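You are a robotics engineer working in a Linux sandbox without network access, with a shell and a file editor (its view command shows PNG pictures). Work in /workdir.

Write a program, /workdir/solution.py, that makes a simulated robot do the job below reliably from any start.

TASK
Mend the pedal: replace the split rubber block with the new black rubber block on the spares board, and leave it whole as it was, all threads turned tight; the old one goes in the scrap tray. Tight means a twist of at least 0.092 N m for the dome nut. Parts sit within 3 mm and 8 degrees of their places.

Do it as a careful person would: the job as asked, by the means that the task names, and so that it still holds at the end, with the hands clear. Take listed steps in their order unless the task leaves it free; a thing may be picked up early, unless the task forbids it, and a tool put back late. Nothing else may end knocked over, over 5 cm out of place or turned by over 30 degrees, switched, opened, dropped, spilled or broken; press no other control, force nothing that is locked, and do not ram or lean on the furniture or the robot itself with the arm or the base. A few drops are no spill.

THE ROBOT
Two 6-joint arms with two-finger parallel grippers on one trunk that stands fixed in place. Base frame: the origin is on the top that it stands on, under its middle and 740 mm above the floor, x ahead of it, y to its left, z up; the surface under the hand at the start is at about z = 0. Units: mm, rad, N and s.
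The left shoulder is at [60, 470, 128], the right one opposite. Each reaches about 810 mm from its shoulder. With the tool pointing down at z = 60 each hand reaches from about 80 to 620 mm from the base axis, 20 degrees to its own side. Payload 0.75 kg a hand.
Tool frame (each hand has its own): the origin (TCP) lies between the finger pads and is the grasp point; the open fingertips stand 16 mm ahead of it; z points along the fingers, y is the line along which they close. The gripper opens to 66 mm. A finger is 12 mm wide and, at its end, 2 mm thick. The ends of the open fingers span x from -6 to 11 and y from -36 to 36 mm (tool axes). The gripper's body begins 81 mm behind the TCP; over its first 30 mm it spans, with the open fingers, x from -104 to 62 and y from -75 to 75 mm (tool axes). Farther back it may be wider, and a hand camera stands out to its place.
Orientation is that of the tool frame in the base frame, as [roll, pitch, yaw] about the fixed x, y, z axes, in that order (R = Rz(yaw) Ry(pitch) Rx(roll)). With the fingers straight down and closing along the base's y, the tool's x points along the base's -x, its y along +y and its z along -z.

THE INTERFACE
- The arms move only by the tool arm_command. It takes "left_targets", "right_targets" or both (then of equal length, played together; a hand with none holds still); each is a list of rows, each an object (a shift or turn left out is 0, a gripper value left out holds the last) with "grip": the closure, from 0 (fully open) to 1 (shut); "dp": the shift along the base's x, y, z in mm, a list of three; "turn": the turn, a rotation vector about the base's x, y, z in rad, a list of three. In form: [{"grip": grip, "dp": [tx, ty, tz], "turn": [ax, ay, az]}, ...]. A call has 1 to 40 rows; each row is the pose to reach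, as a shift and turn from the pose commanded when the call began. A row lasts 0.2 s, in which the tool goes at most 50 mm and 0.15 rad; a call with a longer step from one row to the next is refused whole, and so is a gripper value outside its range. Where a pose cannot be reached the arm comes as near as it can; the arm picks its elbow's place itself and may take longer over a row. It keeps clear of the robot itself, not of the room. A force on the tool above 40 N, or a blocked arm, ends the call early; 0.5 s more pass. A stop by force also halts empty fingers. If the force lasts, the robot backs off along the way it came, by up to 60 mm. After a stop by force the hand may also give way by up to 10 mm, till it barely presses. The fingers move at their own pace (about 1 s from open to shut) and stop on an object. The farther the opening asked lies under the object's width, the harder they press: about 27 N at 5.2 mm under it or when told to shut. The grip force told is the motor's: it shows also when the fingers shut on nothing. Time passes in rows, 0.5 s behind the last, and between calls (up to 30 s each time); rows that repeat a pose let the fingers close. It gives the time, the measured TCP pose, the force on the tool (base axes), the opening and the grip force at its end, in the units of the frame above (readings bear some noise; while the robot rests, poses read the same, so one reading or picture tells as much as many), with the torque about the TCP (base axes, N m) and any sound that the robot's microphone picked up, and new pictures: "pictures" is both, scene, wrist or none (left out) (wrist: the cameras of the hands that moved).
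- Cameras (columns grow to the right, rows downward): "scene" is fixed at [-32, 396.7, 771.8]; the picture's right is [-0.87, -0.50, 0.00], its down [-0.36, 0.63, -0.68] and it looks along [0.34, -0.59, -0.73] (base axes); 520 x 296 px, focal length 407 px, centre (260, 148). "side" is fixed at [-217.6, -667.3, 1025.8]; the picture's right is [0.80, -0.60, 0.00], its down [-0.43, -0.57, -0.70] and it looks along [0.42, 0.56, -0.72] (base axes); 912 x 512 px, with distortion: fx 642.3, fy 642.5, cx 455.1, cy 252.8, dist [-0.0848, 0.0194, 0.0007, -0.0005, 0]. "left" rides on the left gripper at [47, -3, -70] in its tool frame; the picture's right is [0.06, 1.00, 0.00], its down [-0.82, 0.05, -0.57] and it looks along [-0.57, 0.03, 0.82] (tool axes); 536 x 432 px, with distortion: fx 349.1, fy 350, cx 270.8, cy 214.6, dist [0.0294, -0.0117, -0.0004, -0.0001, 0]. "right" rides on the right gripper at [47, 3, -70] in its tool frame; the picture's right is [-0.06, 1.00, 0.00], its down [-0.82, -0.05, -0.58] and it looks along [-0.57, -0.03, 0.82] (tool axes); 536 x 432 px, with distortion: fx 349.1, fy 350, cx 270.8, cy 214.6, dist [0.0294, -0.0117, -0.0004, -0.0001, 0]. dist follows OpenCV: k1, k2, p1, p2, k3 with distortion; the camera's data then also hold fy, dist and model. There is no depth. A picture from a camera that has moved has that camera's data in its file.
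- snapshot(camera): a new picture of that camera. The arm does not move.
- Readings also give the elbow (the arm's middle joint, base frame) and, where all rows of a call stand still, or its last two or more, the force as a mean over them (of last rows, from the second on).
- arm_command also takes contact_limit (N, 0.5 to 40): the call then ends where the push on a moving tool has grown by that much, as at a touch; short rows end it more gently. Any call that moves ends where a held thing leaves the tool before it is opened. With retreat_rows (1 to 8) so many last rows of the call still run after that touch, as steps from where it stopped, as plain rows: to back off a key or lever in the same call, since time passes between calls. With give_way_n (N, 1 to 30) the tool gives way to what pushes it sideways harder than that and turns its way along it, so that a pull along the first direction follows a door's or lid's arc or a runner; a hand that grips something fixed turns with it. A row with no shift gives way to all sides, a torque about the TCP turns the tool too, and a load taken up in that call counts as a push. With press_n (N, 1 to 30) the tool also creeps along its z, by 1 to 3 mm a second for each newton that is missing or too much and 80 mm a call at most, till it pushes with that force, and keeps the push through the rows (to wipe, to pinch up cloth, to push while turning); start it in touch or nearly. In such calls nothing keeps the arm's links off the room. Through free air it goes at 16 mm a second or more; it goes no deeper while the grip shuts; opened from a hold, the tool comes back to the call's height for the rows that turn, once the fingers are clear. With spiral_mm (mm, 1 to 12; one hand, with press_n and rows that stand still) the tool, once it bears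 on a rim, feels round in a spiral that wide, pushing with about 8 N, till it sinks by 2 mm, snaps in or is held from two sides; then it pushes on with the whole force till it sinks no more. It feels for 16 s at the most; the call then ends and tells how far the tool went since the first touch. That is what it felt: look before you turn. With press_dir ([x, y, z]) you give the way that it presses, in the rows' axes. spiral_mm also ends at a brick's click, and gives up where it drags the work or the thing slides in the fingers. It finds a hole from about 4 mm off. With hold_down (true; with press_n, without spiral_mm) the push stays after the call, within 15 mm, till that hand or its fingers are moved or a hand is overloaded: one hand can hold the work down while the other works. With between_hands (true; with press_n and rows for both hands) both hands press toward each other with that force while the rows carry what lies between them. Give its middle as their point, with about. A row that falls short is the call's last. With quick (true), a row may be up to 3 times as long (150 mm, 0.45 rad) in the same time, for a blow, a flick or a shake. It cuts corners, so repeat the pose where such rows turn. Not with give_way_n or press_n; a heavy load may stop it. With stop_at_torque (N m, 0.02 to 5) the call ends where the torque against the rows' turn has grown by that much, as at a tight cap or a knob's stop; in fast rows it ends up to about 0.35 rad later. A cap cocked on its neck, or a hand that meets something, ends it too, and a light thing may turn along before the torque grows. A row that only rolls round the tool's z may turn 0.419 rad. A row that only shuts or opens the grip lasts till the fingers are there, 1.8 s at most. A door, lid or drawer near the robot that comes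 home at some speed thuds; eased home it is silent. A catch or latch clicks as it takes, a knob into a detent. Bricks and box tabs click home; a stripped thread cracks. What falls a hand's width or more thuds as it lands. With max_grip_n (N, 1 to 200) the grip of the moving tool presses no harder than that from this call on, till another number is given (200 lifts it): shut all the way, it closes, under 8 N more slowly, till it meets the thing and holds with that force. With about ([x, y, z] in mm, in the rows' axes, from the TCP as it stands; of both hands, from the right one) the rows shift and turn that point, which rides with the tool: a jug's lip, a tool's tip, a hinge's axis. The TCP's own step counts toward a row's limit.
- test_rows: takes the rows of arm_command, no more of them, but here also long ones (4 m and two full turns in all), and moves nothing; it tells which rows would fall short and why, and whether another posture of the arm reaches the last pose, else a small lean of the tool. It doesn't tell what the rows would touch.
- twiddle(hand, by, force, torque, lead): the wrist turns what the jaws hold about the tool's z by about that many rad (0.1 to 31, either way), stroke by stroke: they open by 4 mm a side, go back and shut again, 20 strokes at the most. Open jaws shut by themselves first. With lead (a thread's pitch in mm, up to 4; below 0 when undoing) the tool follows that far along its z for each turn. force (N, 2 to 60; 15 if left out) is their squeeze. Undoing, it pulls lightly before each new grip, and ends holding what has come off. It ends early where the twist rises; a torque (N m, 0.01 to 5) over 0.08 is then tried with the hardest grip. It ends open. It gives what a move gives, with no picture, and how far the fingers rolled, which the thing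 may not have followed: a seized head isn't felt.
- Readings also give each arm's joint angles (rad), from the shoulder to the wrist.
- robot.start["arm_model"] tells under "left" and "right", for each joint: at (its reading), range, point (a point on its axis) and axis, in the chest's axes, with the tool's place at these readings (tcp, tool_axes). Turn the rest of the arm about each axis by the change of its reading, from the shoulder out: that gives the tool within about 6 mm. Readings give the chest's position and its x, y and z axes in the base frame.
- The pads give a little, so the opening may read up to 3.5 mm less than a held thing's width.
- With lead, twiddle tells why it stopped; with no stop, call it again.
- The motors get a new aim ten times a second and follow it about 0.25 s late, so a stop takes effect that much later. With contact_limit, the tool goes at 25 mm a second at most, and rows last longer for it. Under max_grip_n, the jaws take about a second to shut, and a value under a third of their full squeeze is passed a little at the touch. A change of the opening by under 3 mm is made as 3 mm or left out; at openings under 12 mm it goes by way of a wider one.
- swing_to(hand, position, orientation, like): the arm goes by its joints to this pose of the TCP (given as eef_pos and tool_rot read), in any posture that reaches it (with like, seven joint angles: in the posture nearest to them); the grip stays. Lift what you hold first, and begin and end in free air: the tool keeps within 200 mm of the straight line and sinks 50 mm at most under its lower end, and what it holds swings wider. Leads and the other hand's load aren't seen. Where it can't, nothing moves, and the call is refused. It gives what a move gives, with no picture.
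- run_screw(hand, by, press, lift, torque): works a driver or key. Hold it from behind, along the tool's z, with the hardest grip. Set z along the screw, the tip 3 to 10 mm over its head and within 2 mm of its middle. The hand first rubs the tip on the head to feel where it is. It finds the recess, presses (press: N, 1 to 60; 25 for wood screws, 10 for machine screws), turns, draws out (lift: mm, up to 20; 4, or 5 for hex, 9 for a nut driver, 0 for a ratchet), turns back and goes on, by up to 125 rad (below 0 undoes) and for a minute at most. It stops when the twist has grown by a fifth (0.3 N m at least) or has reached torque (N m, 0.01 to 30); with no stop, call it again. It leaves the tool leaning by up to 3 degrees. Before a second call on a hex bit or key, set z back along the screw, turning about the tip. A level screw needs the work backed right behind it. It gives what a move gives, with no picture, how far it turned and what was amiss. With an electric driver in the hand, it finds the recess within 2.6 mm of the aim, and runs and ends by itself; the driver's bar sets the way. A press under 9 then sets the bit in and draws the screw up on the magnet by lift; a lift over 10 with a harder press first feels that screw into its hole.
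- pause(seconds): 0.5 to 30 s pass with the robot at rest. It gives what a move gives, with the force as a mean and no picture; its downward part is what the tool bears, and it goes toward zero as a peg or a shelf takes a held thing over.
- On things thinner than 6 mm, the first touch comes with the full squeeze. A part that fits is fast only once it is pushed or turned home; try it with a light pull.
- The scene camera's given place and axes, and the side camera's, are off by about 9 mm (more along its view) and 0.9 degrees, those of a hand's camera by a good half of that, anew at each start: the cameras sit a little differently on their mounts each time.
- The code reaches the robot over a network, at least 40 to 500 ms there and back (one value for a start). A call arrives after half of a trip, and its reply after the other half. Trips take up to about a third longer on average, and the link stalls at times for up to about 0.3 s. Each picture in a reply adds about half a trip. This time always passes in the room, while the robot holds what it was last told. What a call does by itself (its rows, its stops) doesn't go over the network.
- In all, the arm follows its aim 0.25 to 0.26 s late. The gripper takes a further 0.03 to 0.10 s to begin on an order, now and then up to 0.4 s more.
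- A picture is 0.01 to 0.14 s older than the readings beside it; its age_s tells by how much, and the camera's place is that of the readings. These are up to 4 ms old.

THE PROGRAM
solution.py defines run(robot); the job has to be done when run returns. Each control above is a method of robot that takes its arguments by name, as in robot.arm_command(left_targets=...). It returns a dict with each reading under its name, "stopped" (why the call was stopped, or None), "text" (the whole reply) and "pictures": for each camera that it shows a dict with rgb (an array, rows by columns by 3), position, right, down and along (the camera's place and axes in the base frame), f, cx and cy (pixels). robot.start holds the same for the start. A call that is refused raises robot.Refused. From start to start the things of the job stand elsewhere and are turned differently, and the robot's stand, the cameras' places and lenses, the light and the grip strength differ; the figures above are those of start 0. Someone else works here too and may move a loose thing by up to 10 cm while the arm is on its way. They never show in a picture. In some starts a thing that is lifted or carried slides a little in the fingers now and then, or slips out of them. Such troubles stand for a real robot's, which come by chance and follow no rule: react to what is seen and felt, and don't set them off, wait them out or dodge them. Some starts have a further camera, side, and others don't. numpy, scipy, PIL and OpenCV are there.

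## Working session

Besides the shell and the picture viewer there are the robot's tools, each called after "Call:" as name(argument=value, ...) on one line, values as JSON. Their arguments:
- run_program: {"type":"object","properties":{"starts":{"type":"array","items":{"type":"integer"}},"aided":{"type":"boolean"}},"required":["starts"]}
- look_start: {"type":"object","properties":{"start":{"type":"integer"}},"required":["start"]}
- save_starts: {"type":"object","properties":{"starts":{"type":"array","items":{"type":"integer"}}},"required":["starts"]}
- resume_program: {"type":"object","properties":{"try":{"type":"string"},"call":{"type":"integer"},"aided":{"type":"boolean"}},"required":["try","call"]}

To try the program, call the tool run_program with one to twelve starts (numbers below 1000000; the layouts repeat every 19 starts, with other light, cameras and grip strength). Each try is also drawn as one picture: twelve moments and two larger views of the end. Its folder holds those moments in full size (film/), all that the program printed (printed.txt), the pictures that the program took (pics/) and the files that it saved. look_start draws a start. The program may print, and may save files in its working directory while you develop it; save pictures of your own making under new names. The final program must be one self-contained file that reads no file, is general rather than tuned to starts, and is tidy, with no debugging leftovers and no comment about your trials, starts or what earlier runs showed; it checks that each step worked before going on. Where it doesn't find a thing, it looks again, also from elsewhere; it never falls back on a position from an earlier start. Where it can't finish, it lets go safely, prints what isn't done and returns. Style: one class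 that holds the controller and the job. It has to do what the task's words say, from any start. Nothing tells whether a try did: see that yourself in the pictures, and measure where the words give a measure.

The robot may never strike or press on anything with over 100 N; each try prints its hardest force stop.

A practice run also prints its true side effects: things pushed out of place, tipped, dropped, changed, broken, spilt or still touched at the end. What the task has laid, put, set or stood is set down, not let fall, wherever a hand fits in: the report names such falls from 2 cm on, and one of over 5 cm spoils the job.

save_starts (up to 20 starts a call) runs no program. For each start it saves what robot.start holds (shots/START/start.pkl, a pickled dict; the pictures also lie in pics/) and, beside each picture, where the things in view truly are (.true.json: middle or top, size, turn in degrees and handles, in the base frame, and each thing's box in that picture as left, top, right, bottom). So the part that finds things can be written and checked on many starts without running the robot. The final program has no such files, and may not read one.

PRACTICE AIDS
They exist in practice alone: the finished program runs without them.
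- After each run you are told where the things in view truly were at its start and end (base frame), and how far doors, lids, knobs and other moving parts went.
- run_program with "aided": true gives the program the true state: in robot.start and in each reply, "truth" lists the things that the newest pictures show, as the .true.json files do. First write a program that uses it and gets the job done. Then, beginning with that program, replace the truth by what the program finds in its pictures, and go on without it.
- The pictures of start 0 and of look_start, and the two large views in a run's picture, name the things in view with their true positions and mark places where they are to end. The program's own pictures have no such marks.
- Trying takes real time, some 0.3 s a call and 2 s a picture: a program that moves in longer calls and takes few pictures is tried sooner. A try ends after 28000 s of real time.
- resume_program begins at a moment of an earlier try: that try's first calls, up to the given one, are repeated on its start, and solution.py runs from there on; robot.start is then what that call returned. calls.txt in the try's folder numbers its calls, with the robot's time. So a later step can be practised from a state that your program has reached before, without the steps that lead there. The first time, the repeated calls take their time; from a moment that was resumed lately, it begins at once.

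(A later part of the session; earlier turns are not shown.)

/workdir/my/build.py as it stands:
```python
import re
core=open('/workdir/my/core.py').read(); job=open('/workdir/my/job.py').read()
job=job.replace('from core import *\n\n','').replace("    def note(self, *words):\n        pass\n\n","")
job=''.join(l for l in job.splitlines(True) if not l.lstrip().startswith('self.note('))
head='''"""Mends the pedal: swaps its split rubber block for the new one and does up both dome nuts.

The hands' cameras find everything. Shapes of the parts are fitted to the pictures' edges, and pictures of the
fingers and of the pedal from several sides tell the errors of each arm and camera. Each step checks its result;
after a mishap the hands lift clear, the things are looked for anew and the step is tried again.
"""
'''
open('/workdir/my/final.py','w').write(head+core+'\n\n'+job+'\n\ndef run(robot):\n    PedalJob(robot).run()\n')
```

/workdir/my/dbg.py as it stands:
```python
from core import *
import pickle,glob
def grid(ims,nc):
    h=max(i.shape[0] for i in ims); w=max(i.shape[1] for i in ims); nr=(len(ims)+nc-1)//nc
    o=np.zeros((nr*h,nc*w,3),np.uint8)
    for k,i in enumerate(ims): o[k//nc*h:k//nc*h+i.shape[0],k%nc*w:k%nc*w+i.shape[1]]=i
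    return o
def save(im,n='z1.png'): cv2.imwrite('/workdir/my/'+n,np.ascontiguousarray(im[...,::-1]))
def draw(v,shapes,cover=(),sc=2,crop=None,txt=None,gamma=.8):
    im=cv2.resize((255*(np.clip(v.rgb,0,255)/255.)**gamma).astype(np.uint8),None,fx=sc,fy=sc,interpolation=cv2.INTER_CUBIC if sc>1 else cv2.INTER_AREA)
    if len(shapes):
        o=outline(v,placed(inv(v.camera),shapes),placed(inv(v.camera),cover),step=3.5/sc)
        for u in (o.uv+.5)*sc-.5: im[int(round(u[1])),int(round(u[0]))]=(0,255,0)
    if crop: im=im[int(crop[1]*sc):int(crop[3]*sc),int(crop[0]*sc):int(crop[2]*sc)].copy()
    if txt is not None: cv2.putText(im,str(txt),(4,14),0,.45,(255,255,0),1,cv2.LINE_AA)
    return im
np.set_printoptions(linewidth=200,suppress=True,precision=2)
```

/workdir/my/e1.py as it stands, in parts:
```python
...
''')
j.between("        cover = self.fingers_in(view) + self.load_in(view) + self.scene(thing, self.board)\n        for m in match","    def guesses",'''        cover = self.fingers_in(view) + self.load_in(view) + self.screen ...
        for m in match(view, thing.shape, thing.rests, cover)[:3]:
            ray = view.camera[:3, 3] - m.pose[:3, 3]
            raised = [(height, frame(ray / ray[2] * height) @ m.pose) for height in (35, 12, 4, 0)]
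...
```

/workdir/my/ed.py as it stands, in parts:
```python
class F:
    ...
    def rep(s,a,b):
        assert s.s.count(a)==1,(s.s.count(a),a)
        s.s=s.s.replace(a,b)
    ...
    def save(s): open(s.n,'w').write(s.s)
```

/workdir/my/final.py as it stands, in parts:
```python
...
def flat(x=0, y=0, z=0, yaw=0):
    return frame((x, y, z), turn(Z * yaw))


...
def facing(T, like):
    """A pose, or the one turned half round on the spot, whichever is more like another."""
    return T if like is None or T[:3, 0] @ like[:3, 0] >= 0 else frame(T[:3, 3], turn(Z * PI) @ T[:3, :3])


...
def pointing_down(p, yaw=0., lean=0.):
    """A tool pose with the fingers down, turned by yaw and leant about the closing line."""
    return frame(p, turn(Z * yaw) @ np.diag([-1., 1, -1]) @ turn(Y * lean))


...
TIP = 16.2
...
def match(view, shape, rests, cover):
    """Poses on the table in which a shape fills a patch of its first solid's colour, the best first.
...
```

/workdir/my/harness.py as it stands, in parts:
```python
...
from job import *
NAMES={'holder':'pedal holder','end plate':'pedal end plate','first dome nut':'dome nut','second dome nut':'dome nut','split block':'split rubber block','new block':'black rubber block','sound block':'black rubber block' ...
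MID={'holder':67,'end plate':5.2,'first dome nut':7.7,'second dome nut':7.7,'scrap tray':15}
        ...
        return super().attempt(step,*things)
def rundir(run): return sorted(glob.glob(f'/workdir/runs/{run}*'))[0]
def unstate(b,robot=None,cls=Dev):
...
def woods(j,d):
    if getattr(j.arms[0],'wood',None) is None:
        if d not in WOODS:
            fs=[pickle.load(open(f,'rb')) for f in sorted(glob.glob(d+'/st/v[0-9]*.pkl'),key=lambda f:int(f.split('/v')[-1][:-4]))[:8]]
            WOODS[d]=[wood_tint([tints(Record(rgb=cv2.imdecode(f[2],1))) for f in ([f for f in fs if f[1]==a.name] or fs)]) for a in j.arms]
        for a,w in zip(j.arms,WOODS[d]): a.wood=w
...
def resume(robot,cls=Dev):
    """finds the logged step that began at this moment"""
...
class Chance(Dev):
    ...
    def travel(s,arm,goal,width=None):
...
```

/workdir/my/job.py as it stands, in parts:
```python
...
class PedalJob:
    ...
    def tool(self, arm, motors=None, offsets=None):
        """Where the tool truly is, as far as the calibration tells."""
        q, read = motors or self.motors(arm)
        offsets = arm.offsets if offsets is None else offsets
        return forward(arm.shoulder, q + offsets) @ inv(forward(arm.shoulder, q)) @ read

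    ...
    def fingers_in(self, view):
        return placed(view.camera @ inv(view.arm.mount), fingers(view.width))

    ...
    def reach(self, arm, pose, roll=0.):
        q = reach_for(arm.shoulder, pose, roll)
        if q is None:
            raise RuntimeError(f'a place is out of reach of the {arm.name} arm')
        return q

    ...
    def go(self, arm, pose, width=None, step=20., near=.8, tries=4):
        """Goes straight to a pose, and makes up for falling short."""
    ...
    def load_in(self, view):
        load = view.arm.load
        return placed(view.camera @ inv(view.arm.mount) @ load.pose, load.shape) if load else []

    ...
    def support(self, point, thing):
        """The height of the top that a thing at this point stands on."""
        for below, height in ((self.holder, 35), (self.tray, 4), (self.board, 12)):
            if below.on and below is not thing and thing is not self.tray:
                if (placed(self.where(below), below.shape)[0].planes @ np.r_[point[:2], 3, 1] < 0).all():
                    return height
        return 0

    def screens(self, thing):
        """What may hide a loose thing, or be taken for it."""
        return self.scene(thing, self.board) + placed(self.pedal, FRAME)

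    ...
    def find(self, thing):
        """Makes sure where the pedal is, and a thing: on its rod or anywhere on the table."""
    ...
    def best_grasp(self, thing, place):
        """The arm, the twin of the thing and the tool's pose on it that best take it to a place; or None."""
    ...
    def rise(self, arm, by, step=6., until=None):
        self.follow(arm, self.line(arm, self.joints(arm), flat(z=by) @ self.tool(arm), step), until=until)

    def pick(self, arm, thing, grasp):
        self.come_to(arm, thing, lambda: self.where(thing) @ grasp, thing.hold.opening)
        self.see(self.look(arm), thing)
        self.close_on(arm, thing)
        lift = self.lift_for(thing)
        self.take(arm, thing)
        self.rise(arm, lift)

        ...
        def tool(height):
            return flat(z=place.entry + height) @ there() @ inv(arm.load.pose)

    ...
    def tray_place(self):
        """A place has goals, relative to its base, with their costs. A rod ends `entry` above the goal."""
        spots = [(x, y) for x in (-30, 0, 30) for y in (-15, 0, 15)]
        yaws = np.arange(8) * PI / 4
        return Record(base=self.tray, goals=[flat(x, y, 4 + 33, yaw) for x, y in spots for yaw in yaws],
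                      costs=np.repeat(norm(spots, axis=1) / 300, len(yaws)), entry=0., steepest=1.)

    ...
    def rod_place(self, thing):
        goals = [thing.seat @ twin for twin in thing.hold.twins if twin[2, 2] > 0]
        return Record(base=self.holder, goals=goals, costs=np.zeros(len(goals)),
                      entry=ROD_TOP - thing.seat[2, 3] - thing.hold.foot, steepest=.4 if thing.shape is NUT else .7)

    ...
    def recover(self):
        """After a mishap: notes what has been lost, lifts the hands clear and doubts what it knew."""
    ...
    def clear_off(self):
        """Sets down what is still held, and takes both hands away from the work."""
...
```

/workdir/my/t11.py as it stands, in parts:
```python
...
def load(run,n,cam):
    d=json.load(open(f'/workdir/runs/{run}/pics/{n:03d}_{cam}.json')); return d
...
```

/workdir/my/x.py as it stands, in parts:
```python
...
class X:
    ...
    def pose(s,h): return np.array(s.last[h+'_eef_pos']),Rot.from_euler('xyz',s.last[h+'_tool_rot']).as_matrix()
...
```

```bash
cd /workdir/runs && ls | tail -30; ls 040_start212; grep -n "STEP 9" -A75 040_start212/log.txt | cut -c1-220 | head -110
```

```text
033_start104
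033_start105
033_start106
033_start107
033_start108
033_start109
034_start109
034_start128
035_start12
036_start16
037_start17
038_start20
039_start200
039_start201
039_start202
039_start203
039_start204
039_start205
039_start206
039_start207
039_start208
039_start209
040_start200
040_start203
040_start206
040_start210
040_start211
040_start212
041_start210
042_start200
calls.txt
film
film.png
log.txt
pics
printed.txt
solution.py
st
619:STEP 9 fasten ['second dome nut'] after call 326 t 643.1
620-#327 arm l r17  t 648.3 p [341.7, 213.9, 110.9] F [0.1, 0.1, 0.9] Tz 0.02 w 66.0 g 0.1 q6 0.251 
621-#328 snapshot {'camera': 'left'}
622-    match 0.72 1.0 [377.24 172.76   6.  ] 0.0
623-    match 0.69 0.89 [380.46 179.31   0.  ] 1.0
624-    match 0.64 0.87 [377.7  180.93  15.5 ] -1.0
625-    fit second dome nut 0.46 46 0.75 [-0.01  0.05 -0.01 -0.01 -0.02 -1.2 ] 1.0
626-    fit second dome nut 0.23 39 0.65 [-1.07 -1.47 -0.04 -0.01  0.    1.29] -0.0
627-    fit second dome nut 0.46 46 0.75 [ 1.35 -0.68 -0.02 -0.01 -0.02 -1.68] 1.0
628-    fit second dome nut 0.36 37 0.71 [ 1.94 -0.68 -0.12 -0.02 -0.01 -0.32] -1.0
629-#329 arm l r9  t 652.0 p [368.4, 200.4, 51.1] F [1.0, -0.7, 1.3] Tz -0.02 w 66.0 g 0.1 q6 0.223 
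630-#330 snapshot {'camera': 'left'}
631-    fit second dome nut 0.47 70 0.77 [ 0.36 -0.02  0.08 -0.01 -0.03 -1.77] 1.0
632-    fit second dome nut 0.36 76 0.73 [ 0.6   0.   -0.02  0.02 -0.02 -2.93] 1.0
633-    fit second dome nut 0.43 77 0.76 [ 0.21 -0.08  0.24 -0.04  0.01 12.91] 1.0
634-    fit second dome nut 0.31 57 0.71 [-1.7   1.3  -0.42 -0.04 -0.06 -1.41] -1.0
635-    fit second dome nut 0.25 65 0.68 [-1.42  1.46 -0.26 -0.02 -0.   -8.33] -1.0
636-    fit second dome nut 0.3 65 0.71 [-1.85  1.13 -0.37 -0.03 -0.04 12.17] -1.0
637-    fit second dome nut 0.2 73 0.61 [ 1.44  1.12 -0.03 -0.    0.    3.01] -0.0
638-    fit second dome nut 0.21 74 0.65 [-0.3  -0.01 -0.16  0.02  0.   -4.12] 0.0
639-    fit second dome nut 0.19 73 0.61 [-2.75 -1.66 -0.   -0.   -0.02 -9.47] -0.0
640-    fit second dome nut 0.16 62 0.67 [-2.7   0.69  0.03 -0.   -0.    5.18] -0.0
641-    fit second dome nut 0.21 60 0.7 [-2.36 -0.23 -0.02  0.   -0.    1.85] -0.0
642-    fit second dome nut 0.23 56 0.69 [-1.46 -0.94 -0.11  0.01 -0.   -7.85] -0.0
643-    fit second dome nut 0.2 64 0.69 [-0.5  -0.29 -0.12 -0.03 -0.   -7.28] 0.0
644-    fit second dome nut 0.21 72 0.65 [ 0.42 -0.98  0.02 -0.02 -0.01  7.3 ] 0.0
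645-    fit second dome nut 0.2 72 0.65 [ 1.25 -0.4  -0.18 -0.01 -0.    2.47] 0.0
646-    fit second dome nut 0.2 72 0.65 [ 1.76  0.65  0.01  0.   -0.   -1.  ] -0.0
647-    fit second dome nut 0.18 71 0.67 [ 1.23 -0.14 -0.22  0.01 -0.02 -1.47] 0.0
648-    fit second dome nut 0.19 73 0.65 [ 1.21  0.48  0.07  0.01 -0.01 -7.03] 0.0
649-    fit second dome nut 0.19 64 0.68 [ 0.58  1.63  0.06 -0.01  0.02  4.33] -0.0
650-    fit second dome nut 0.23 55 0.7 [0.14 1.95 0.07 0.   0.   8.47] -0.0
651-    fit second dome nut 0.23 52 0.7 [-1.44  2.84 -0.06  0.01 -0.   -7.32] 0.0
652-    fit second dome nut 0.14 71 0.66 [-1.62  0.48 -0.11 -0.01  0.01 -2.23] -0.0
653-    fit second dome nut 0.22 73 0.62 [ 0.25  3.43  0.07 -0.02 -0.    8.68] -0.0
654-    fit second dome nut 0.2 74 0.64 [-0.37  0.38  0.1   0.01  0.01  1.2 ] 0.0
655-    grasp second dome nut left [ 0. -0.  0.] [ 0.   0.  19.2]
656-#331 arm l r32  t 659.9 p [380.6, 188.7, 67.6] F [-0.2, -0.9, 1.2] Tz 0.0 w 22.1 g 0.0 q6 -1.957 
657-#332 arm l r1  t 660.7 p [377.4, 188.4, 64.8] F [3.4, -3.5, 0.1] Tz -0.01 w 22.1 g 0.1 q6 -1.925 
658-    go [ 1.58  0.57  3.79 -0.59 -0.6   0.37] lag [-10. -27.  22.  26. -40. -21.]
659-#333 arm l r1  t 661.5 p [379.3, 189.0, 69.6] F [3.6, -3.3, -0.2] Tz -0.01 w 22.1 g 0.1 q6 -1.923 
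660-    go [-0.37 -0.02 -1.21  0.26  0.36  0.07] lag [ -6. -21.  19.  23. -33. -21.]
661-#334 snapshot {'camera': 'left'}
662-    fit second dome nut 0.58 65 0.9 [-0.8  -0.07 -0.1  -0.02  0.03  0.72] 1.0
663-#335 arm l r2  t 662.8 p [377.3, 189.9, 45.5] F [0.3, -0.9, 1.2] Tz -0.01 w 22.1 g 0.2 q6 -1.916 
664-    go [ 0.79 -0.97 -2.1   0.35 -0.03  0.05] lag [ -9.  20.  12.  26. -33. -29.]
665-#336 arm l r1  t 663.6 p [377.9, 189.8, 42.4] F [-2.4, 1.8, 0.1] Tz 0.0 w 22.1 g 0.1 q6 -1.913 
666-    go [ 0.22 -0.84  1.05  0.05 -0.07  0.11] lag [-14.  20.  -4.  32. -26. -32.]
667-#337 snapshot {'camera': 'left'}
668-    fit second dome nut 0.56 78 0.92 [ 0.05  0.05  0.07 -0.01  0.02 -0.26] 1.0
669-#338 arm l r3  t 665.1 p [378.4, 188.2, 19.9] F [0.0, -1.3, 0.4] Tz 0.02 w 22.1 g 0.1 q6 -1.913 
670-    go [-0.23  0.86 -1.31 -0.18  0.1   0.25] lag [-14.  18.  13.  29. -34. -30.]
671-#339 arm l r1  t 666.1 p [378.2, 188.9, 18.3] F [-0.4, 0.2, 1.4] Tz 0.01 w 22.1 g 0.0 q6 -1.915 
672-    go [-0.06  0.15  0.29  0.09 -0.16 -0.09] lag [ -8.  16.  14.  24. -33. -30.]
673-#340 snapshot {'camera': 'left'}
674-    fit second dome nut 0.49 98 0.96 [ 0.69  0.46  1.53 -0.05  0.01  0.27] 1.0
675-#341 arm l r1  t 667.8 p [378.3, 189.2, 17.9] F [1.1, -1.2, 0.0] Tz -0.02 w 11.0 g 33.0 q6 -1.915 
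676-#342 arm l r5  t 669.4 p [378.5, 189.4, 40.3] F [-0.9, 0.4, -2.5] Tz 0.02 w 11.0 g 33.1 q6 -1.913 
677-#343 arm l r33  t 676.8 p [343.9, 48.2, 168.3] F [3.7, -6.2, 0.3] Tz 0.02 w 11.0 g 33.0 q6 0.483 
678-#344 arm l r1  t 677.6 p [341.2, 51.5, 173.2] F [3.6, -5.3, 1.0] Tz 0.02 w 11.0 g 32.5 q6 0.452 
679-    go [ 0.37  0.6  -0.2   0.16  0.31 -0.04] lag [ 13. -35.  24. -24. -11.  11.]
680-#345 snapshot {'camera': 'left'}
681-    truth second dome nut arm [337.0, 45.0, 161.0] yaw -119.0 tilt 1 err [-2.8  3.8 -3.7]
682-    load 0.47 65 [-0.16 -0.    2.54  0.02 -0.33 -0.02]
683-    pedal 0.59 402 [-0.97 -0.47 -0.57  0.04 -0.53  0.16]
684-    hover [ 0.98 -0.15 15.2  -0.39 -0.06 -0.1 ]
685-#346 arm l r2  t 678.9 p [340.8, 53.3, 157.9] F [4.5, -6.3, 1.8] Tz -0.01 w 11.0 g 32.7 q6 0.452 
686-    go [-0.65 -1.6   0.16 -0.18 -0.13  0.12] lag [  6. -33.  19. -21. -20.  -1.]
687-#347 arm l r1  t 679.7 p [338.3, 51.4, 158.2] F [0.8, -0.6, 0.0] Tz -0.04 w 11.0 g 32.9 q6 0.459 
688-    go [ 1.89  0.32 -0.16 -0.12 -0.04  0.12] lag [  6. -22.  10. -20. -20.   1.]
689-#348 arm l r1  t 680.5 p [341.4, 50.4, 162.0] F [-3.1, 3.5, -1.3] Tz -0.01 w 11.0 g 32.4 q6 0.461 
690-    go [-1.19  1.3  -4.05  0.52  0.24 -0.29] lag [ 12. -10.  16. -22. -24.   7.]
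691-#349 arm l r1  t 681.3 p [340.2, 53.0, 155.4] F [1.4, -2.6, 2.6] Tz 0.04 w 11.0 g 33.1 q6 0.456 
692-    go [-0.05 -1.28  2.65 -0.15 -0.09  0.01] lag [ 10.  -5.  16. -18. -16.  11.]
693-#350 snapshot {'camera': 'left'}
694-    truth second dome nut arm [336.0, 47.0, 143.0] yaw -119.0 tilt 2 err [-2.9  4.4 -1.3]
```

```bash
cd /workdir/my && cat > t46.py <<'E'
from harness import *
import sys
for run in sys.argv[1:]:
  for d in sorted(glob.glob(f'/workdir/runs/{run}*')):
    last=None; out=[]
    for f in sorted(glob.glob(d+'/st/v[0-9]*.pkl'),key=lambda f:int(f.split('/v')[-1][:-4])):
        tr=pickle.load(open(f,'rb'))[4] or []
        h=[u for u in tr if u['name']=='pedal holder' and 'yaw' in u]
        if not h: continue
        s=sorted((round(np.dot(np.subtract(u['centre'],h[0]['centre'])[:2],[np.cos(np.radians(h[0]['yaw'])),np.sin(np.radians(h[0]['yaw']))])/34),round((u['yaw']-h[0]['yaw']+45)%90-45)) for u in tr if u['name']=='black rubber block' and 'centre' in u and abs(u['centre'][2]-88)<2)
        s=(s,h[0]['yaw'])
        if s!=last: out.append((f.split('/v')[-1][:-4],s)); last=s
    print(d.split('/')[-1],out)
E
python t46.py 040 041 042 03[4-8]; sed -n 700,860p /workdir/runs/040_start212/log.txt | cut -c1-260 | grep -v "go \[" | head -120
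```

```text
040_start200 [('5', ([(-1, 0)], -79.0)), ('340', ([(-1, 0), (1, -1)], -79.0))]
040_start203 [('5', ([(-1, 0)], -84.0)), ('325', ([(-1, 0), (1, -1)], -84.0))]
040_start206 [('5', ([(-1, 0)], -120.0)), ('223', ([(-1, 0)], -123.0)), ('389', ([(-1, 0), (1, 0)], -123.0))]
040_start210 [('5', ([(-1, 0)], -64.0))]
040_start211 [('5', ([(-1, 0)], -113.0)), ('376', ([(-1, 0), (1, 0)], -113.0))]
040_start212 [('5', ([(-1, 0)], -89.0)), ('293', ([(-1, 0), (1, 0)], -89.0)), ('446', ([(-1, 5), (1, 0)], -89.0))]
041_start210 [('299', ([(-1, 0)], -64.0)), ('383', ([(-1, 0), (1, 0)], -64.0))]
042_start200 [('319', ([(-1, 0), (1, 0)], -79.0))]
034_start109 [('5', ([(-1, 0)], -101.0)), ('297', ([(-1, 0), (1, 0)], -101.0))]
034_start128 [('5', ([(-1, 0)], -101.0)), ('272', ([(-1, 0), (1, 0)], -101.0))]
035_start12 [('188', ([(-1, 0)], -84.0)), ('292', ([(-1, 0), (1, 0)], -84.0))]
036_start16 [('189', ([(-1, 0)], -120.0)), ('268', ([(-1, 0), (1, -1)], -120.0)), ('318', ([(-1, 0), (1, 0)], -120.0))]
037_start17 [('194', ([(-1, 0)], -79.0)), ('352', ([(-1, 0), (1, 0)], -79.0))]
038_start20 [('263', ([(-1, 0), (1, 0)], -64.0))]
#352 arm l r1  t 683.4 p [339.0, 51.7, 159.4] F [0.7, -1.6, -0.6] Tz -0.01 w 11.0 g 32.6 q6 0.457 
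#353 arm l r1  t 684.2 p [340.0, 51.9, 155.9] F [3.8, -5.1, 1.2] Tz 0.01 w 11.0 g 33.0 q6 0.461 
#354 arm l r1  t 685.0 p [341.0, 52.2, 160.0] F [-0.8, 1.0, -2.9] Tz 0.02 w 11.0 g 33.2 q6 0.461 
#355 snapshot {'camera': 'left'}
    truth second dome nut arm [337.0, 46.0, 148.0] yaw -119.0 tilt 1 err [-3.   4.3 -0.3]
    load 0.51 62 [-0.28 -0.01  0.48  0.03 -0.15  0.01]
    pedal 0.58 398 [-0.1  -0.01 -0.05  0.11  0.08 -0.03]
    hover [ 1.31  0.27  1.09 -0.09 -0.27  0.03]
#356 arm l r1  t 686.2 p [339.4, 51.0, 160.6] F [2.2, -2.8, -0.2] Tz 0.02 w 11.0 g 32.8 q6 0.464 
#357 arm l r1  t 687.1 p [337.4, 52.5, 157.2] F [-1.4, 2.0, -0.7] Tz -0.03 w 11.0 g 33.0 q6 0.464 
#358 arm l r1  t 687.9 p [340.2, 53.7, 158.8] F [-2.5, 3.1, -2.4] Tz 0.0 w 11.0 g 32.7 q6 0.461 
#359 arm l r1  t 688.7 p [341.9, 51.5, 161.5] F [-2.4, 4.4, -1.5] Tz 0.0 w 11.0 g 33.0 q6 0.461 
#360 snapshot {'camera': 'left'}
    truth second dome nut arm [338.0, 45.0, 150.0] yaw -119.0 tilt 1 err [-3.2  4.2  0.6]
    load 0.52 62 [ 0.05  0.02 -0.14  0.03  0.18  0.02]
    pedal 0.58 411 [-0.07 -0.34  0.3  -0.03 -0.06 -0.12]
    hover [ 2.27 -0.1   2.49 -0.3  -0.12  0.15]
#361 arm l r8  t 691.2 p [339.1, 50.3, 153.2] F [2.5, -2.7, 9.8] Tz -0.01 w 11.0 g 33.6 q6 0.463 
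    lower [-0.47 -1.5   6.23 -0.5  -0.33 -0.02] [2.5, -2.7, 9.8]
#362 arm l r2 {'press_n': 4, 'spiral_mm': 3, 'press_dir': [0, 0, -1]} t 701.1 p [340.5, 52.2, 149.2] F [1.3, -1.1, 4.5] Tz -0.03 w 11.0 g 33.3 q6 0.452 !! the left tool went since the first touch: [1.1, 2.0, -3.9] / stopped in row 2 (left hand): it sank and be
    felt [ 0.98  0.3   2.25 -0.73 -0.2  -0.36]
#363 arm l r1  t 702.6 p [340.5, 52.2, 149.2] F [0.1, 0.3, 0.3] Tz 0.0 w 22.0 g 0.1 q6 0.452 
#364 arm l r5  t 704.2 p [340.1, 52.5, 180.9] F [-3.8, 4.0, -1.5] Tz 0.0 w 22.0 g 0.0 q6 0.452 
#365 snapshot {'camera': 'left'}
    pedal 0.58 414 [-0.14  0.19  0.06  0.04 -0.07 -0.13]
    fit second dome nut 0.49 74 0.48 [ 0.21  0.22  0.18 -0.1   0.12 -0.07] 1.0
#366 arm l r25  t 710.3 p [340.1, 51.2, 202.2] F [-0.1, -0.1, 0.3] Tz 0.01 w 22.0 g 0.1 q6 2.546 
#367 arm l r1  t 711.1 p [339.0, 51.1, 193.8] F [3.6, -6.2, 2.2] Tz -0.02 w 22.0 g 0.0 q6 2.543 
#368 arm l r1  t 711.9 p [340.1, 51.7, 194.9] F [-0.8, -0.5, -2.4] Tz -0.01 w 22.0 g 0.0 q6 2.541 
#369 arm l r1  t 712.7 p [341.0, 52.0, 202.6] F [-0.4, 0.3, -2.4] Tz 0.01 w 22.0 g 0.1 q6 2.541 
#370 arm l r1  t 713.5 p [338.9, 52.6, 200.7] F [0.3, -0.8, 0.9] Tz -0.02 w 22.0 g 0.0 q6 2.541 
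#371 snapshot {'camera': 'left'}
    pedal 0.57 310 [ 0.18 -0.46  0.67 -0.22 -0.17 -0.28]
#372 arm l r2  t 714.8 p [340.4, 51.9, 173.3] F [4.1, -6.1, 1.7] Tz -0.01 w 22.0 g 0.0 q6 2.541 
#373 snapshot {'camera': 'left'}
    pedal 0.58 378 [ 0.08  0.11 -0.59 -0.15  0.02  0.16]
#374 arm l r4  t 716.5 p [338.4, 52.9, 148.6] F [3.5, -5.3, 0.7] Tz -0.01 w 22.0 g 0.1 q6 2.539 
#375 arm l r1  t 717.3 p [338.3, 51.7, 152.1] F [-3.3, 5.1, -1.5] Tz -0.01 w 22.0 g 0.1 q6 2.538 
#376 arm l r1  t 718.1 p [341.2, 52.9, 149.5] F [-2.8, 4.1, -1.5] Tz -0.01 w 22.0 g 0.1 q6 2.538 
#377 arm l r1  t 719.0 p [339.5, 51.9, 149.1] F [-1.6, 2.3, 0.4] Tz -0.01 w 22.0 g 0.0 q6 2.545 
#378 arm l r2  t 720.0 p [340.2, 50.5, 149.0] F [1.9, -3.6, 1.1] Tz 0.0 w 22.0 g 0.2 q6 2.538 
#379 arm l r1  t 721.3 p [340.2, 50.4, 148.9] F [-1.2, 0.4, -0.4] Tz 0.01 w 11.0 g 33.2 q6 2.538 
#380 arm l r15 {'stop_at_torque': 0.11} t 724.9 p [341.3, 51.3, 148.3] F [0.9, -1.4, -1.2] Tz 0.0 w 11.0 g 32.3 q6 -2.857 
    do up 129.34127357456993 False 0.0 11.0
#381 arm l r1  t 726.2 p [340.4, 51.3, 148.8] F [-2.5, 1.9, -1.0] Tz -0.02 w 22.0 g 0.1 q6 -2.868 
#382 arm l r15  t 729.9 p [340.0, 52.5, 153.3] F [-3.5, 3.2, -1.0] Tz 0.03 w 22.0 g 0.0 q6 2.386 
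#383 arm l r1  t 730.8 p [339.1, 51.2, 144.2] F [-1.9, 4.1, -0.8] Tz 0.0 w 22.0 g 0.1 q6 2.379 
#384 arm l r1  t 731.6 p [340.1, 51.1, 149.5] F [-1.7, 1.0, -1.8] Tz -0.01 w 22.0 g 0.0 q6 2.377 
#385 arm l r1  t 732.4 p [340.3, 51.8, 145.9] F [2.8, -5.3, 1.3] Tz 0.01 w 22.0 g 0.1 q6 2.381 
#386 arm l r1  t 733.2 p [340.0, 51.7, 145.8] F [-1.3, 0.3, -0.1] Tz 0.01 w 11.0 g 32.9 q6 2.384 
#387 arm l r15 {'stop_at_torque': 0.11} t 736.9 p [340.7, 51.8, 145.2] F [-0.9, 2.5, -1.2] Tz 0.01 w 11.0 g 33.4 q6 -2.866 
    do up 128.50575444321714 False 0.01 11.0
#388 arm l r1  t 739.0 p [341.0, 51.5, 147.1] F [-2.4, 4.6, -2.4] Tz -0.02 w 22.0 g 0.0 q6 -2.869 
#389 arm l r15  t 742.7 p [340.8, 52.0, 152.7] F [-3.9, 5.8, -1.5] Tz -0.03 w 22.0 g 0.1 q6 2.368 
#390 arm l r1  t 743.5 p [339.4, 50.6, 142.0] F [0.6, -0.2, 2.3] Tz 0.02 w 22.0 g 0.0 q6 2.374 
#391 arm l r1  t 744.3 p [339.5, 52.4, 141.0] F [0.7, -0.5, -1.6] Tz 0.03 w 22.0 g 0.0 q6 2.368 
#392 arm l r1  t 745.1 p [340.0, 51.6, 147.1] F [0.5, 0.2, -1.4] Tz 0.01 w 22.0 g 0.1 q6 2.36 
#393 arm l r1  t 745.9 p [339.8, 51.2, 148.0] F [-0.5, 0.5, 0.4] Tz -0.04 w 11.0 g 32.8 q6 2.361 
#394 arm l r15 {'stop_at_torque': 0.11} t 749.5 p [341.2, 51.6, 147.9] F [1.2, -2.2, -1.4] Tz 0.01 w 11.0 g 33.2 q6 -2.866 
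    do up 127.6738617053714 False 0.01 11.0
#395 arm l r1  t 750.8 p [341.8, 52.0, 148.0] F [-0.2, 0.2, -1.0] Tz 0.01 w 22.0 g 0.0 q6 -2.871 
#396 arm l r15  t 754.5 p [340.3, 52.5, 154.4] F [-0.6, 1.3, 0.3] Tz -0.01 w 22.0 g 0.0 q6 2.382 
#397 arm l r1  t 755.4 p [340.5, 51.4, 145.5] F [0.8, -0.4, 2.0] Tz 0.02 w 22.0 g 0.1 q6 2.374 
#398 arm l r1  t 756.2 p [340.1, 51.3, 145.0] F [-1.7, 1.6, -1.1] Tz 0.0 w 11.0 g 33.3 q6 2.374 
#399 arm l r15 {'stop_at_torque': 0.11} t 759.8 p [340.8, 51.7, 144.3] F [-0.7, 1.4, -0.1] Tz 0.02 w 11.0 g 33.1 q6 -2.855 
    do up 126.84181162857199 False 0.02 11.0
#400 arm l r1  t 761.1 p [340.6, 51.1, 145.1] F [-2.1, 3.8, -1.6] Tz 0.01 w 22.1 g 0.1 q6 -2.866 
#401 arm l r15  t 764.7 p [340.3, 51.1, 150.5] F [-1.6, 4.5, -0.8] Tz -0.01 w 22.1 g 0.0 q6 2.384 
#402 arm l r1  t 765.5 p [340.0, 51.5, 140.9] F [0.3, -1.3, 1.3] Tz -0.01 w 22.1 g 0.1 q6 2.391 
#403 arm l r1  t 766.3 p [340.4, 50.8, 139.8] F [3.1, -5.5, 0.5] Tz -0.01 w 22.1 g 0.0 q6 2.382 
#404 arm l r1  t 767.1 p [340.0, 51.9, 144.3] F [3.0, -4.0, -0.5] Tz 0.02 w 22.1 g 0.1 q6 2.381 
#405 arm l r1  t 768.5 p [339.9, 52.0, 144.7] F [-0.6, 0.1, -0.2] Tz 0.01 w 11.0 g 33.0 q6 2.381 
#406 arm l r15 {'stop_at_torque': 0.11} t 772.1 p [340.2, 52.0, 144.5] F [-0.9, 1.6, -6.9] Tz 0.02 w 11.0 g 32.9 q6 -2.861 
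    do up 126.00775214921988 False 0.02 11.0
#407 arm l r1  t 774.2 p [339.8, 52.6, 146.3] F [1.0, -1.9, -0.1] Tz -0.02 w 22.0 g 0.0 q6 -2.868 
#408 arm l r15  t 777.9 p [339.8, 52.8, 153.2] F [-3.5, 4.8, -1.2] Tz -0.02 w 22.0 g 0.1 q6 2.381 
#409 arm l r1  t 778.7 p [340.1, 51.1, 141.2] F [0.5, -0.2, 2.0] Tz -0.01 w 22.0 g 0.0 q6 2.384 
#410 arm l r1  t 779.6 p [339.4, 52.1, 141.1] F [2.4, -3.2, -0.1] Tz 0.0 w 22.0 g 0.1 q6 2.381 
#411 arm l r1  t 780.4 p [339.2, 51.2, 142.5] F [2.2, -3.7, -1.0] Tz -0.01 w 22.0 g 0.0 q6 2.379 
#412 arm l r1  t 781.2 p [339.8, 51.1, 142.7] F [2.7, -3.3, 0.7] Tz 0.01 w 11.0 g 33.4 q6 2.379 
#413 arm l r15 {'stop_at_torque': 0.11} t 784.8 p [341.3, 51.6, 142.4] F [2.5, -3.1, -3.3] Tz 0.02 w 11.0 g 32.7 q6 -2.859 
    do up 125.17393526177257 False 0.02 11.0
#414 arm l r1  t 787.0 p [340.4, 51.9, 145.5] F [2.0, -3.3, 0.7] Tz -0.04 w 22.0 g 0.0 q6 -2.869 
#415 arm l r15  t 790.6 p [339.8, 52.3, 153.3] F [-2.2, 2.2, 1.1] Tz 0.02 w 22.0 g 0.1 q6 2.375 
#416 arm l r1  t 791.4 p [339.7, 51.7, 140.0] F [-3.6, 5.1, 1.0] Tz -0.01 w 22.0 g 0.1 q6 2.381 
#417 arm l r1  t 792.2 p [340.0, 51.5, 141.1] F [1.4, -0.4, -0.4] Tz 0.02 w 22.0 g 0.1 q6 2.379 
#418 arm l r1  t 793.2 p [338.6, 50.6, 141.5] F [1.5, -3.5, 0.0] Tz 0.02 w 22.0 g 0.1 q6 2.368 
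#419 arm l r1  t 794.5 p [340.0, 50.9, 141.7] F [0.9, -0.8, 0.3] Tz -0.04 w 11.0 g 32.7 q6 2.374 
#420 arm l r28 {'stop_at_torque': 0.11} t 800.8 p [341.1, 51.5, 141.2] F [1.3, -0.7, -1.2] Tz 0.0 w 11.0 g 33.4 q6 -2.864 
    do up 124.34058280533803 False 0.0 11.0
#421 arm l r1  t 802.1 p [340.7, 52.0, 142.7] F [-1.7, 2.7, -0.7] Tz 0.02 w 22.1 g 0.0 q6 -2.869 
#422 arm l r15  t 805.7 p [340.2, 52.4, 151.7] F [-2.6, 4.9, -1.1] Tz 0.0 w 22.1 g 0.0 q6 2.372 
#423 arm l r1  t 806.5 p [339.7, 51.4, 139.8] F [-1.8, 6.2, 1.7] Tz 0.01 w 22.1 g 0.1 q6 2.388 
#424 arm l r1  t 807.3 p [340.0, 50.9, 139.7] F [4.2, -5.1, 2.7] Tz -0.01 w 22.1 g 0.1 q6 2.37 
#425 arm l r1  t 808.3 p [339.3, 53.5, 140.1] F [1.5, -2.5, -1.2] Tz -0.01 w 22.1 g 0.1 q6 2.384 
#426 arm l r1  t 809.1 p [340.5, 50.1, 144.7] F [-0.5, 0.3, -1.3] Tz 0.03 w 22.1 g 0.1 q6 2.37 
#427 arm l r1  t 810.0 p [339.7, 49.2, 146.0] F [1.8, -2.4, 7.3] Tz 0.0 w 11.0 g 32.9 q6 2.37 
#428 arm l r28 {'stop_at_torque': 0.11} t 814.1 p [337.8, 54.4, 145.4] F [-2.6, 3.2, 1.4] Tz 0.02 w 11.3 g 32.5 q6 0.239 !! stopped in row 14 (left hand): the torque grew by the amount asked; the commanded pose is now the measured one
    do up 124.0015871562827 True 0.02 11.3
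#429 arm l r1  t 815.1 p [337.8, 54.4, 145.5] F [-1.3, 1.3, -0.2] Tz 0.04 w 22.1 g 0.1 q6 0.251 
#430 arm l r2  t 816.1 p [337.8, 54.3, 145.6] F [-0.5, 1.7, -0.8] Tz 0.03 w 22.1 g 0.1 q6 0.244 
#431 arm l r1  t 816.9 p [339.4, 52.5, 141.6] F [-2.6, 4.3, -2.2] Tz 0.02 w 22.1 g 0.0 q6 0.243 
#432 arm l r1  t 818.3 p [339.7, 52.5, 141.5] F [-2.8, 3.6, 0.5] Tz 0.2 w 11.5 g 33.0 q6 0.248 
#433 arm l r3  t 819.5 p [339.5, 52.7, 141.6] F [-3.2, 7.1, -1.1] Tz 0.23 w 11.8 g 33.5 q6 0.19 
#434 arm l r3  t 820.7 p [339.2, 53.0, 141.5] F [-2.5, 5.0, 0.0] Tz 0.23 w 12.0 g 33.6 q6 0.119 
#435 arm l r3  t 821.9 p [339.0, 53.3, 141.6] F [-5.4, 8.5, 0.0] Tz 0.24 w 12.2 g 32.9 q6 0.047 
    twist [0.23, 0.23, 0.24] 12.2
#436 arm l r1  t 824.0 p [339.2, 53.0, 141.8] F [-1.2, 2.4, -0.9] Tz 0.01 w 22.2 g 0.0 q6 0.035 
#437 arm l r2  t 825.1 p [340.4, 52.7, 141.8] F [-2.2, 1.3, 0.1] Tz 0.01 w 22.2 g 0.0 q6 0.18 
#438 arm l r1  t 825.9 p [340.1, 52.5, 141.9] F [-2.4, 3.8, -1.0] Tz 0.16 w 11.9 g 33.1 q6 0.188 
#439 arm l r3  t 827.1 p [339.9, 52.8, 141.9] F [-3.3, 3.1, 0.1] Tz 0.23 w 12.1 g 32.7 q6 0.129 
#440 arm l r3  t 828.3 p [339.6, 52.9, 141.9] F [-1.1, 2.1, 0.9] Tz 0.11 w 11.0 g 33.2 q6 0.051 
#441 arm l r3  t 829.7 p [339.7, 52.7, 142.1] F [-3.1, 3.9, -0.3] Tz 0.27 w 11.3 g 32.8 q6 -0.012 
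    twist [0.23, 0.11, 0.27] 11.3
#442 arm l r1  t 831.9 p [339.7, 52.7, 142.3] F [-2.5, 2.6, -0.8] Tz 0.0 w 22.3 g 0.1 q6 -0.024 
#443 arm l r5  t 833.5 p [340.8, 51.2, 175.1] F [-2.6, 4.9, -1.6] Tz 0.01 w 22.3 g 0.0 q6 -0.024 
STEP 10 fasten ['first dome nut'] after call 443 t 833.5
#444 arm l r25  t 839.8 p [285.0, 404.3, 305.0] F [1.8, -0.8, 0.6] Tz 0.01 w 22.3 g 0.1 q6 -0.016 
#445 arm r r27  t 846.3 p [208.3, -43.1, 92.5] F [0.5, 1.1, 1.7] Tz 0.01 w 66.0 g 0.1 q6 0.155 
#446 snapshot {'camera': 'right'}
```

```bash
cd /workdir/my && python build.py && awk 'length>120 {print FILENAME": "FNR": "$0}' final.py; wc -l final.py; cat ed.py; grep -n "^STEP" ../runs/039_start201/log.txt
```

```text
final.py: 1067:         for m in match(view, thing.shape, thing.rests, self.fingers_in(view) + self.load_in(view) + self.screens(thing)):
final.py: 1070:             poses.append(facing(next((T for height, T in raised if self.support(T[:3, 3], thing) == height), m.pose), last))
final.py: 1377:         grasp = max((side @ pointing_down(Z * (thing.hold.pinch - thing.hold.depth + TIP)) for side in thing.hold.sides),
1696 final.py
class F:
    def __init__(s,n): s.n=n; s.s=open(n).read()
    def rep(s,a,b):
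        assert s.s.count(a)==1,(s.s.count(a),a)
        s.s=s.s.replace(a,b)
    def between(s,a,b,new):
        assert s.s.count(a)==1,(s.s.count(a),a)
        i=s.s.index(a); k=s.s.index(b,i); s.s=s.s[:i]+new+s.s[k:]
    def save(s): open(s.n,'w').write(s.s)
1:STEP 0 get_ready [] after call 0 t 0.0
79:STEP 1 find ['scrap tray'] after call 58 t 140.6
84:STEP 2 find ['new block'] after call 60 t 147.4
92:STEP 3 take_off ['first dome nut'] after call 63 t 160.3
237:STEP 4 take_off ['second dome nut'] after call 144 t 286.6
348:STEP 5 take_off ['end plate'] after call 201 t 403.2
386:STEP 6 scrap ['split block'] after call 221 t 429.4
433:STEP 7 put_on ['new block'] after call 245 t 467.3
534:STEP 8 put_on ['end plate'] after call 298 t 545.0
587:STEP 9 fasten ['second dome nut'] after call 324 t 576.1
737:STEP 10 fasten ['first dome nut'] after call 416 t 730.1
962:STEP 11 clear_off [] after call 551 t 911.9
```

```bash
cd /workdir/my && cat > /tmp/e.py <<'E'
from ed import F
f=F('job.py')
f.rep("""        for m in match(view, thing.shape, thing.rests, self.fingers_in(view) + self.load_in(view) + self.screens(thing)):
""","""        cover = self.fingers_in(view) + self.load_in(view) + self.screens(thing)
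        for m in match(view, thing.shape, thing.rests, cover):
""")
f.rep("""            poses.append(facing(next((T for height, T in raised if self.support(T[:3, 3], thing) == height), m.pose), last))
""","""            resting = next((T for height, T in raised if self.support(T[:3, 3], thing) == height), m.pose)
            poses.append(facing(resting, last))
""")
f.rep("""        grasp = max((side @ pointing_down(Z * (thing.hold.pinch - thing.hold.depth + TIP)) for side in thing.hold.sides),
                    key=lambda grasp: (pose @ grasp)[2, 0])
""","""        straight = pointing_down(Z * (thing.hold.pinch - thing.hold.depth + TIP))
        grasp = max((side @ straight for side in thing.hold.sides), key=lambda grasp: (pose @ grasp)[2, 0])
""")
f.save()
E
PYTHONPATH=. python /tmp/e.py && python build.py && awk 'length>120' final.py
cat > /workdir/solution.py <<'E'
import sys; sys.path.insert(0,'/workdir/my')
from harness import *
def run(robot):
    j=resume(robot)
    j.tray.pose=flat(-60,80)@j.tray.pose@flat(yaw=.4)
    j.stop=7
    go(j)
E
grep -n "^STEP" ../runs/040_start203/log.txt
```

```text
1:STEP 0 get_ready [] after call 0 t 0.0
77:STEP 1 find ['scrap tray'] after call 56 t 128.3
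82:STEP 2 find ['new block'] after call 58 t 134.9
92:STEP 3 take_off ['first dome nut'] after call 61 t 145.5
215:STEP 4 take_off ['second dome nut'] after call 123 t 259.6
330:STEP 5 take_off ['end plate'] after call 183 t 384.2
382:STEP 6 scrap ['split block'] after call 212 t 424.1
440:STEP 7 put_on ['new block'] after call 240 t 463.7
609:STEP 8 put_on ['end plate'] after call 325 t 591.3
734:STEP 9 fasten ['second dome nut'] after call 387 t 681.8
1032:STEP 10 fasten ['first dome nut'] after call 540 t 914.5
1292:STEP 11 clear_off [] after call 669 t 1154.0
```

Call:
resume_program(try="039_start201", call=221, aided=true)

```text
start 201: the program ran to its end; ended at 514 s after 45 calls; force stops 0; side effects: none; picture: runs/043_start201/film.png
truly, at the start (base frame, mm): pedal holder middle [131.0, 74.0, 67.0], turned -76.0 degrees; black rubber block middle [122.0, 107.0, 88.0], turned -76.0 degrees; black rubber block middle [224.0, 114.0, 12.0], turned -12.0 degrees; pedal end plate middle [131.0, 74.0, 126.0], turned -76.0 degrees; dome nut middle [122.0, 107.0, 132.0], turned -76.0 degrees; dome nut middle [139.0, 41.0, 132.0], turned -76.0 degrees; split rubber block middle [139.0, 41.0, 88.0], turned -76.0 degrees; scrap tray top [219.0, -108.0, 4.0], turned -76.0 degrees; spares board middle [246.0, 258.0, 16.0], turned -91.0 degrees; folded blue shorts middle [311.0, -410.0, 24.0], turned -89.0 degrees; pedal leaflet middle [475.0, 98.0, 133.0], turned -94.0 degrees; folded blue shorts middle [317.0, -404.0, 8.0], turned -91.0 degrees; folded orange t-shirt middle [310.0, 507.0, 31.0], turned -89.0 degrees; folded orange t-shirt middle [318.0, 512.0, 10.0], turned -91.0 degrees; blue shorts middle [572.0, 466.0, 34.0],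 its own corners (two of the hem, then the upper outer ends) [[523.0, 475.0, 1.0], [530.0, 356.0, 1.0], [638.0, 344.0, 4.0], [664.0, 493.0, 3.0]], the middle of its top edge [592.0, 388.0, 1.0], 18% lying open; orange t-shirt middle [584.0, -305.0, 35.0], its own corners (two of the hem, then the upper outer ends) [[503.0, -300.0, 2.0], [579.0, -282.0, 1.0], [600.0, -403.0, 1.0], [523.0, -232.0, 3.0]], the middle of its top edge [676.0, -357.0, 2.0], 17% lying open
truly, at the end (base frame, mm): pedal holder middle [131.0, 74.0, 67.0], turned -76.0 degrees; black rubber block middle [122.0, 107.0, 88.0], turned -76.0 degrees; black rubber block middle [224.0, 114.0, 12.0], turned -12.0 degrees; pedal end plate middle [89.0, 282.0, 6.0], turned -135.0 degrees; dome nut middle [313.0, 25.0, 8.0], turned -89.0 degrees; dome nut middle [109.0, 241.0, 8.0], turned -106.0 degrees; split rubber block middle [213.0, -83.0, 37.0], turned 149.0 degrees; scrap tray top [219.0, -109.0, 4.0], turned -76.0 degrees; scrap tray middle [219.0, -109.0, 15.0], turned -76.0 degrees; folded blue shorts middle [311.0, -410.0, 24.0], turned -89.0 degrees; folded blue shorts middle [317.0, -404.0, 8.0], turned -91.0 degrees; pedal leaflet middle [475.0, 98.0, 133.0], turned -94.0 degrees; spares board middle [246.0, 258.0, 16.0], turned -91.0 degrees; orange t-shirt middle [584.0, -305.0, 35.0], its own corners (two of the hem, then the upper outer ends) [[503.0, -300.0, 2.0], [579.0, -282.0, 1.0], [600.0, -403.0, 1.0], [523.0, -232.0, 3.0]], the middle of its top edge [676.0, -357.0, 2.0], 17% lying open
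Trouble: the scrap tray is not where it was.
```

```bash
cat > /workdir/solution.py <<'E'
import sys; sys.path.insert(0,'/workdir/my')
from harness import *
def run(robot):
    j=resume(robot)
    j.pedal=flat(60,-50)@j.pedal@flat(yaw=.3)
    j.stop=7
    go(j)
    # let go test
    j.tries=0
    j.find(j.new)
    arm,twin,grasp=j.best_grasp(j.new,j.rod_place(j.new)); j.new.pose=j.new.pose@twin
    j.pick(arm,j.new,grasp); j.rise(arm,60)
    j.tries=3
    j.recover(); j.clear_off()
E
```

```text
(no output)
```

Call:
resume_program(try="039_start201", call=221, aided=true)

```text
start 201: the program crashed; ended at 504 s after 47 calls; force stops 0; side effects: none; picture: runs/044_start201/film.png
truly, at the start (base frame, mm): pedal holder middle [131.0, 74.0, 67.0], turned -76.0 degrees; black rubber block middle [122.0, 107.0, 88.0], turned -76.0 degrees; black rubber block middle [224.0, 114.0, 12.0], turned -12.0 degrees; pedal end plate middle [131.0, 74.0, 126.0], turned -76.0 degrees; dome nut middle [122.0, 107.0, 132.0], turned -76.0 degrees; dome nut middle [139.0, 41.0, 132.0], turned -76.0 degrees; split rubber block middle [139.0, 41.0, 88.0], turned -76.0 degrees; scrap tray top [219.0, -108.0, 4.0], turned -76.0 degrees; spares board middle [246.0, 258.0, 16.0], turned -91.0 degrees; folded blue shorts middle [311.0, -410.0, 24.0], turned -89.0 degrees; pedal leaflet middle [475.0, 98.0, 133.0], turned -94.0 degrees; folded blue shorts middle [317.0, -404.0, 8.0], turned -91.0 degrees; folded orange t-shirt middle [310.0, 507.0, 31.0], turned -89.0 degrees; folded orange t-shirt middle [318.0, 512.0, 10.0], turned -91.0 degrees; blue shorts middle [572.0, 466.0, 34.0], its own corners (two of the hem, then the upper outer ends) [[523.0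, 475.0, 1.0], [530.0, 356.0, 1.0], [638.0, 344.0, 4.0], [664.0, 493.0, 3.0]], the middle of its top edge [592.0, 388.0, 1.0], 18% lying open; orange t-shirt middle [584.0, -305.0, 35.0], its own corners (two of the hem, then the upper outer ends) [[503.0, -300.0, 2.0], [579.0, -282.0, 1.0], [600.0, -403.0, 1.0], [523.0, -232.0, 3.0]], the middle of its top edge [676.0, -357.0, 2.0], 17% lying open
truly, at the end (base frame, mm): pedal holder middle [131.0, 74.0, 67.0], turned -76.0 degrees; black rubber block middle [122.0, 107.0, 88.0], turned -76.0 degrees; black rubber block middle [224.0, 114.0, 12.0], turned -12.0 degrees; pedal end plate middle [89.0, 282.0, 6.0], turned -135.0 degrees; dome nut middle [313.0, 25.0, 8.0], turned -89.0 degrees; dome nut middle [109.0, 241.0, 8.0], turned -106.0 degrees; split rubber block middle [220.0, -112.0, 37.0], turned -123.0 degrees; scrap tray top [219.0, -109.0, 4.0], turned -76.0 degrees; spares board middle [246.0, 258.0, 16.0], turned -91.0 degrees; pedal leaflet middle [475.0, 98.0, 133.0], turned -94.0 degrees; folded blue shorts middle [311.0, -410.0, 24.0], turned -89.0 degrees; scrap tray middle [219.0, -109.0, 15.0], turned -76.0 degrees; folded blue shorts middle [317.0, -404.0, 8.0], turned -91.0 degrees; folded orange t-shirt middle [310.0, 507.0, 31.0], turned -89.0 degrees; folded orange t-shirt middle [318.0, 512.0, 10.0], turned -91.0 degrees; orange t-shirt middle [584.0, -305.0, 35.0], its own corners (two of the hem, then the upper outer ends) [[503.0, -300.0, 2.0], [579.0, -282.0, 1.0], [600.0, -403.0, 1.0], [523.0, -232.0, 3.0]], the middle of its top edge [676.0, -357.0, 2.0], 17% lying open
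Trouble: the pedal is not where it was.
Traceback (most recent call last):
  File "solution.py", line 11, in run
    arm,twin,grasp=j.best_grasp(j.new,j.rod_place(j.new)); j.new.pose=j.new.pose@twin
    ^^^^^^^^^^^^^^
TypeError: cannot unpack non-iterable NoneType object
```

```bash
cat > /workdir/solution.py <<'E'
import sys; sys.path.insert(0,'/workdir/my')
from harness import *
def run(robot):
    j=resume(robot)
    j.tries=0; j.step=6
    j.find(j.old)
    arm,twin,grasp=j.best_grasp(j.old,j.tray_place()); j.old.pose=j.old.pose@twin
    j.pick(arm,j.old,grasp); j.travel(arm,j.reach(arm,pointing_down((220,-20,200),0) if 0 else flat(60,-10,20)@j.tool(arm)@flat()))
    j.tries=3
    j.recover(); j.clear_off()
E
```

```text
(no output)
```

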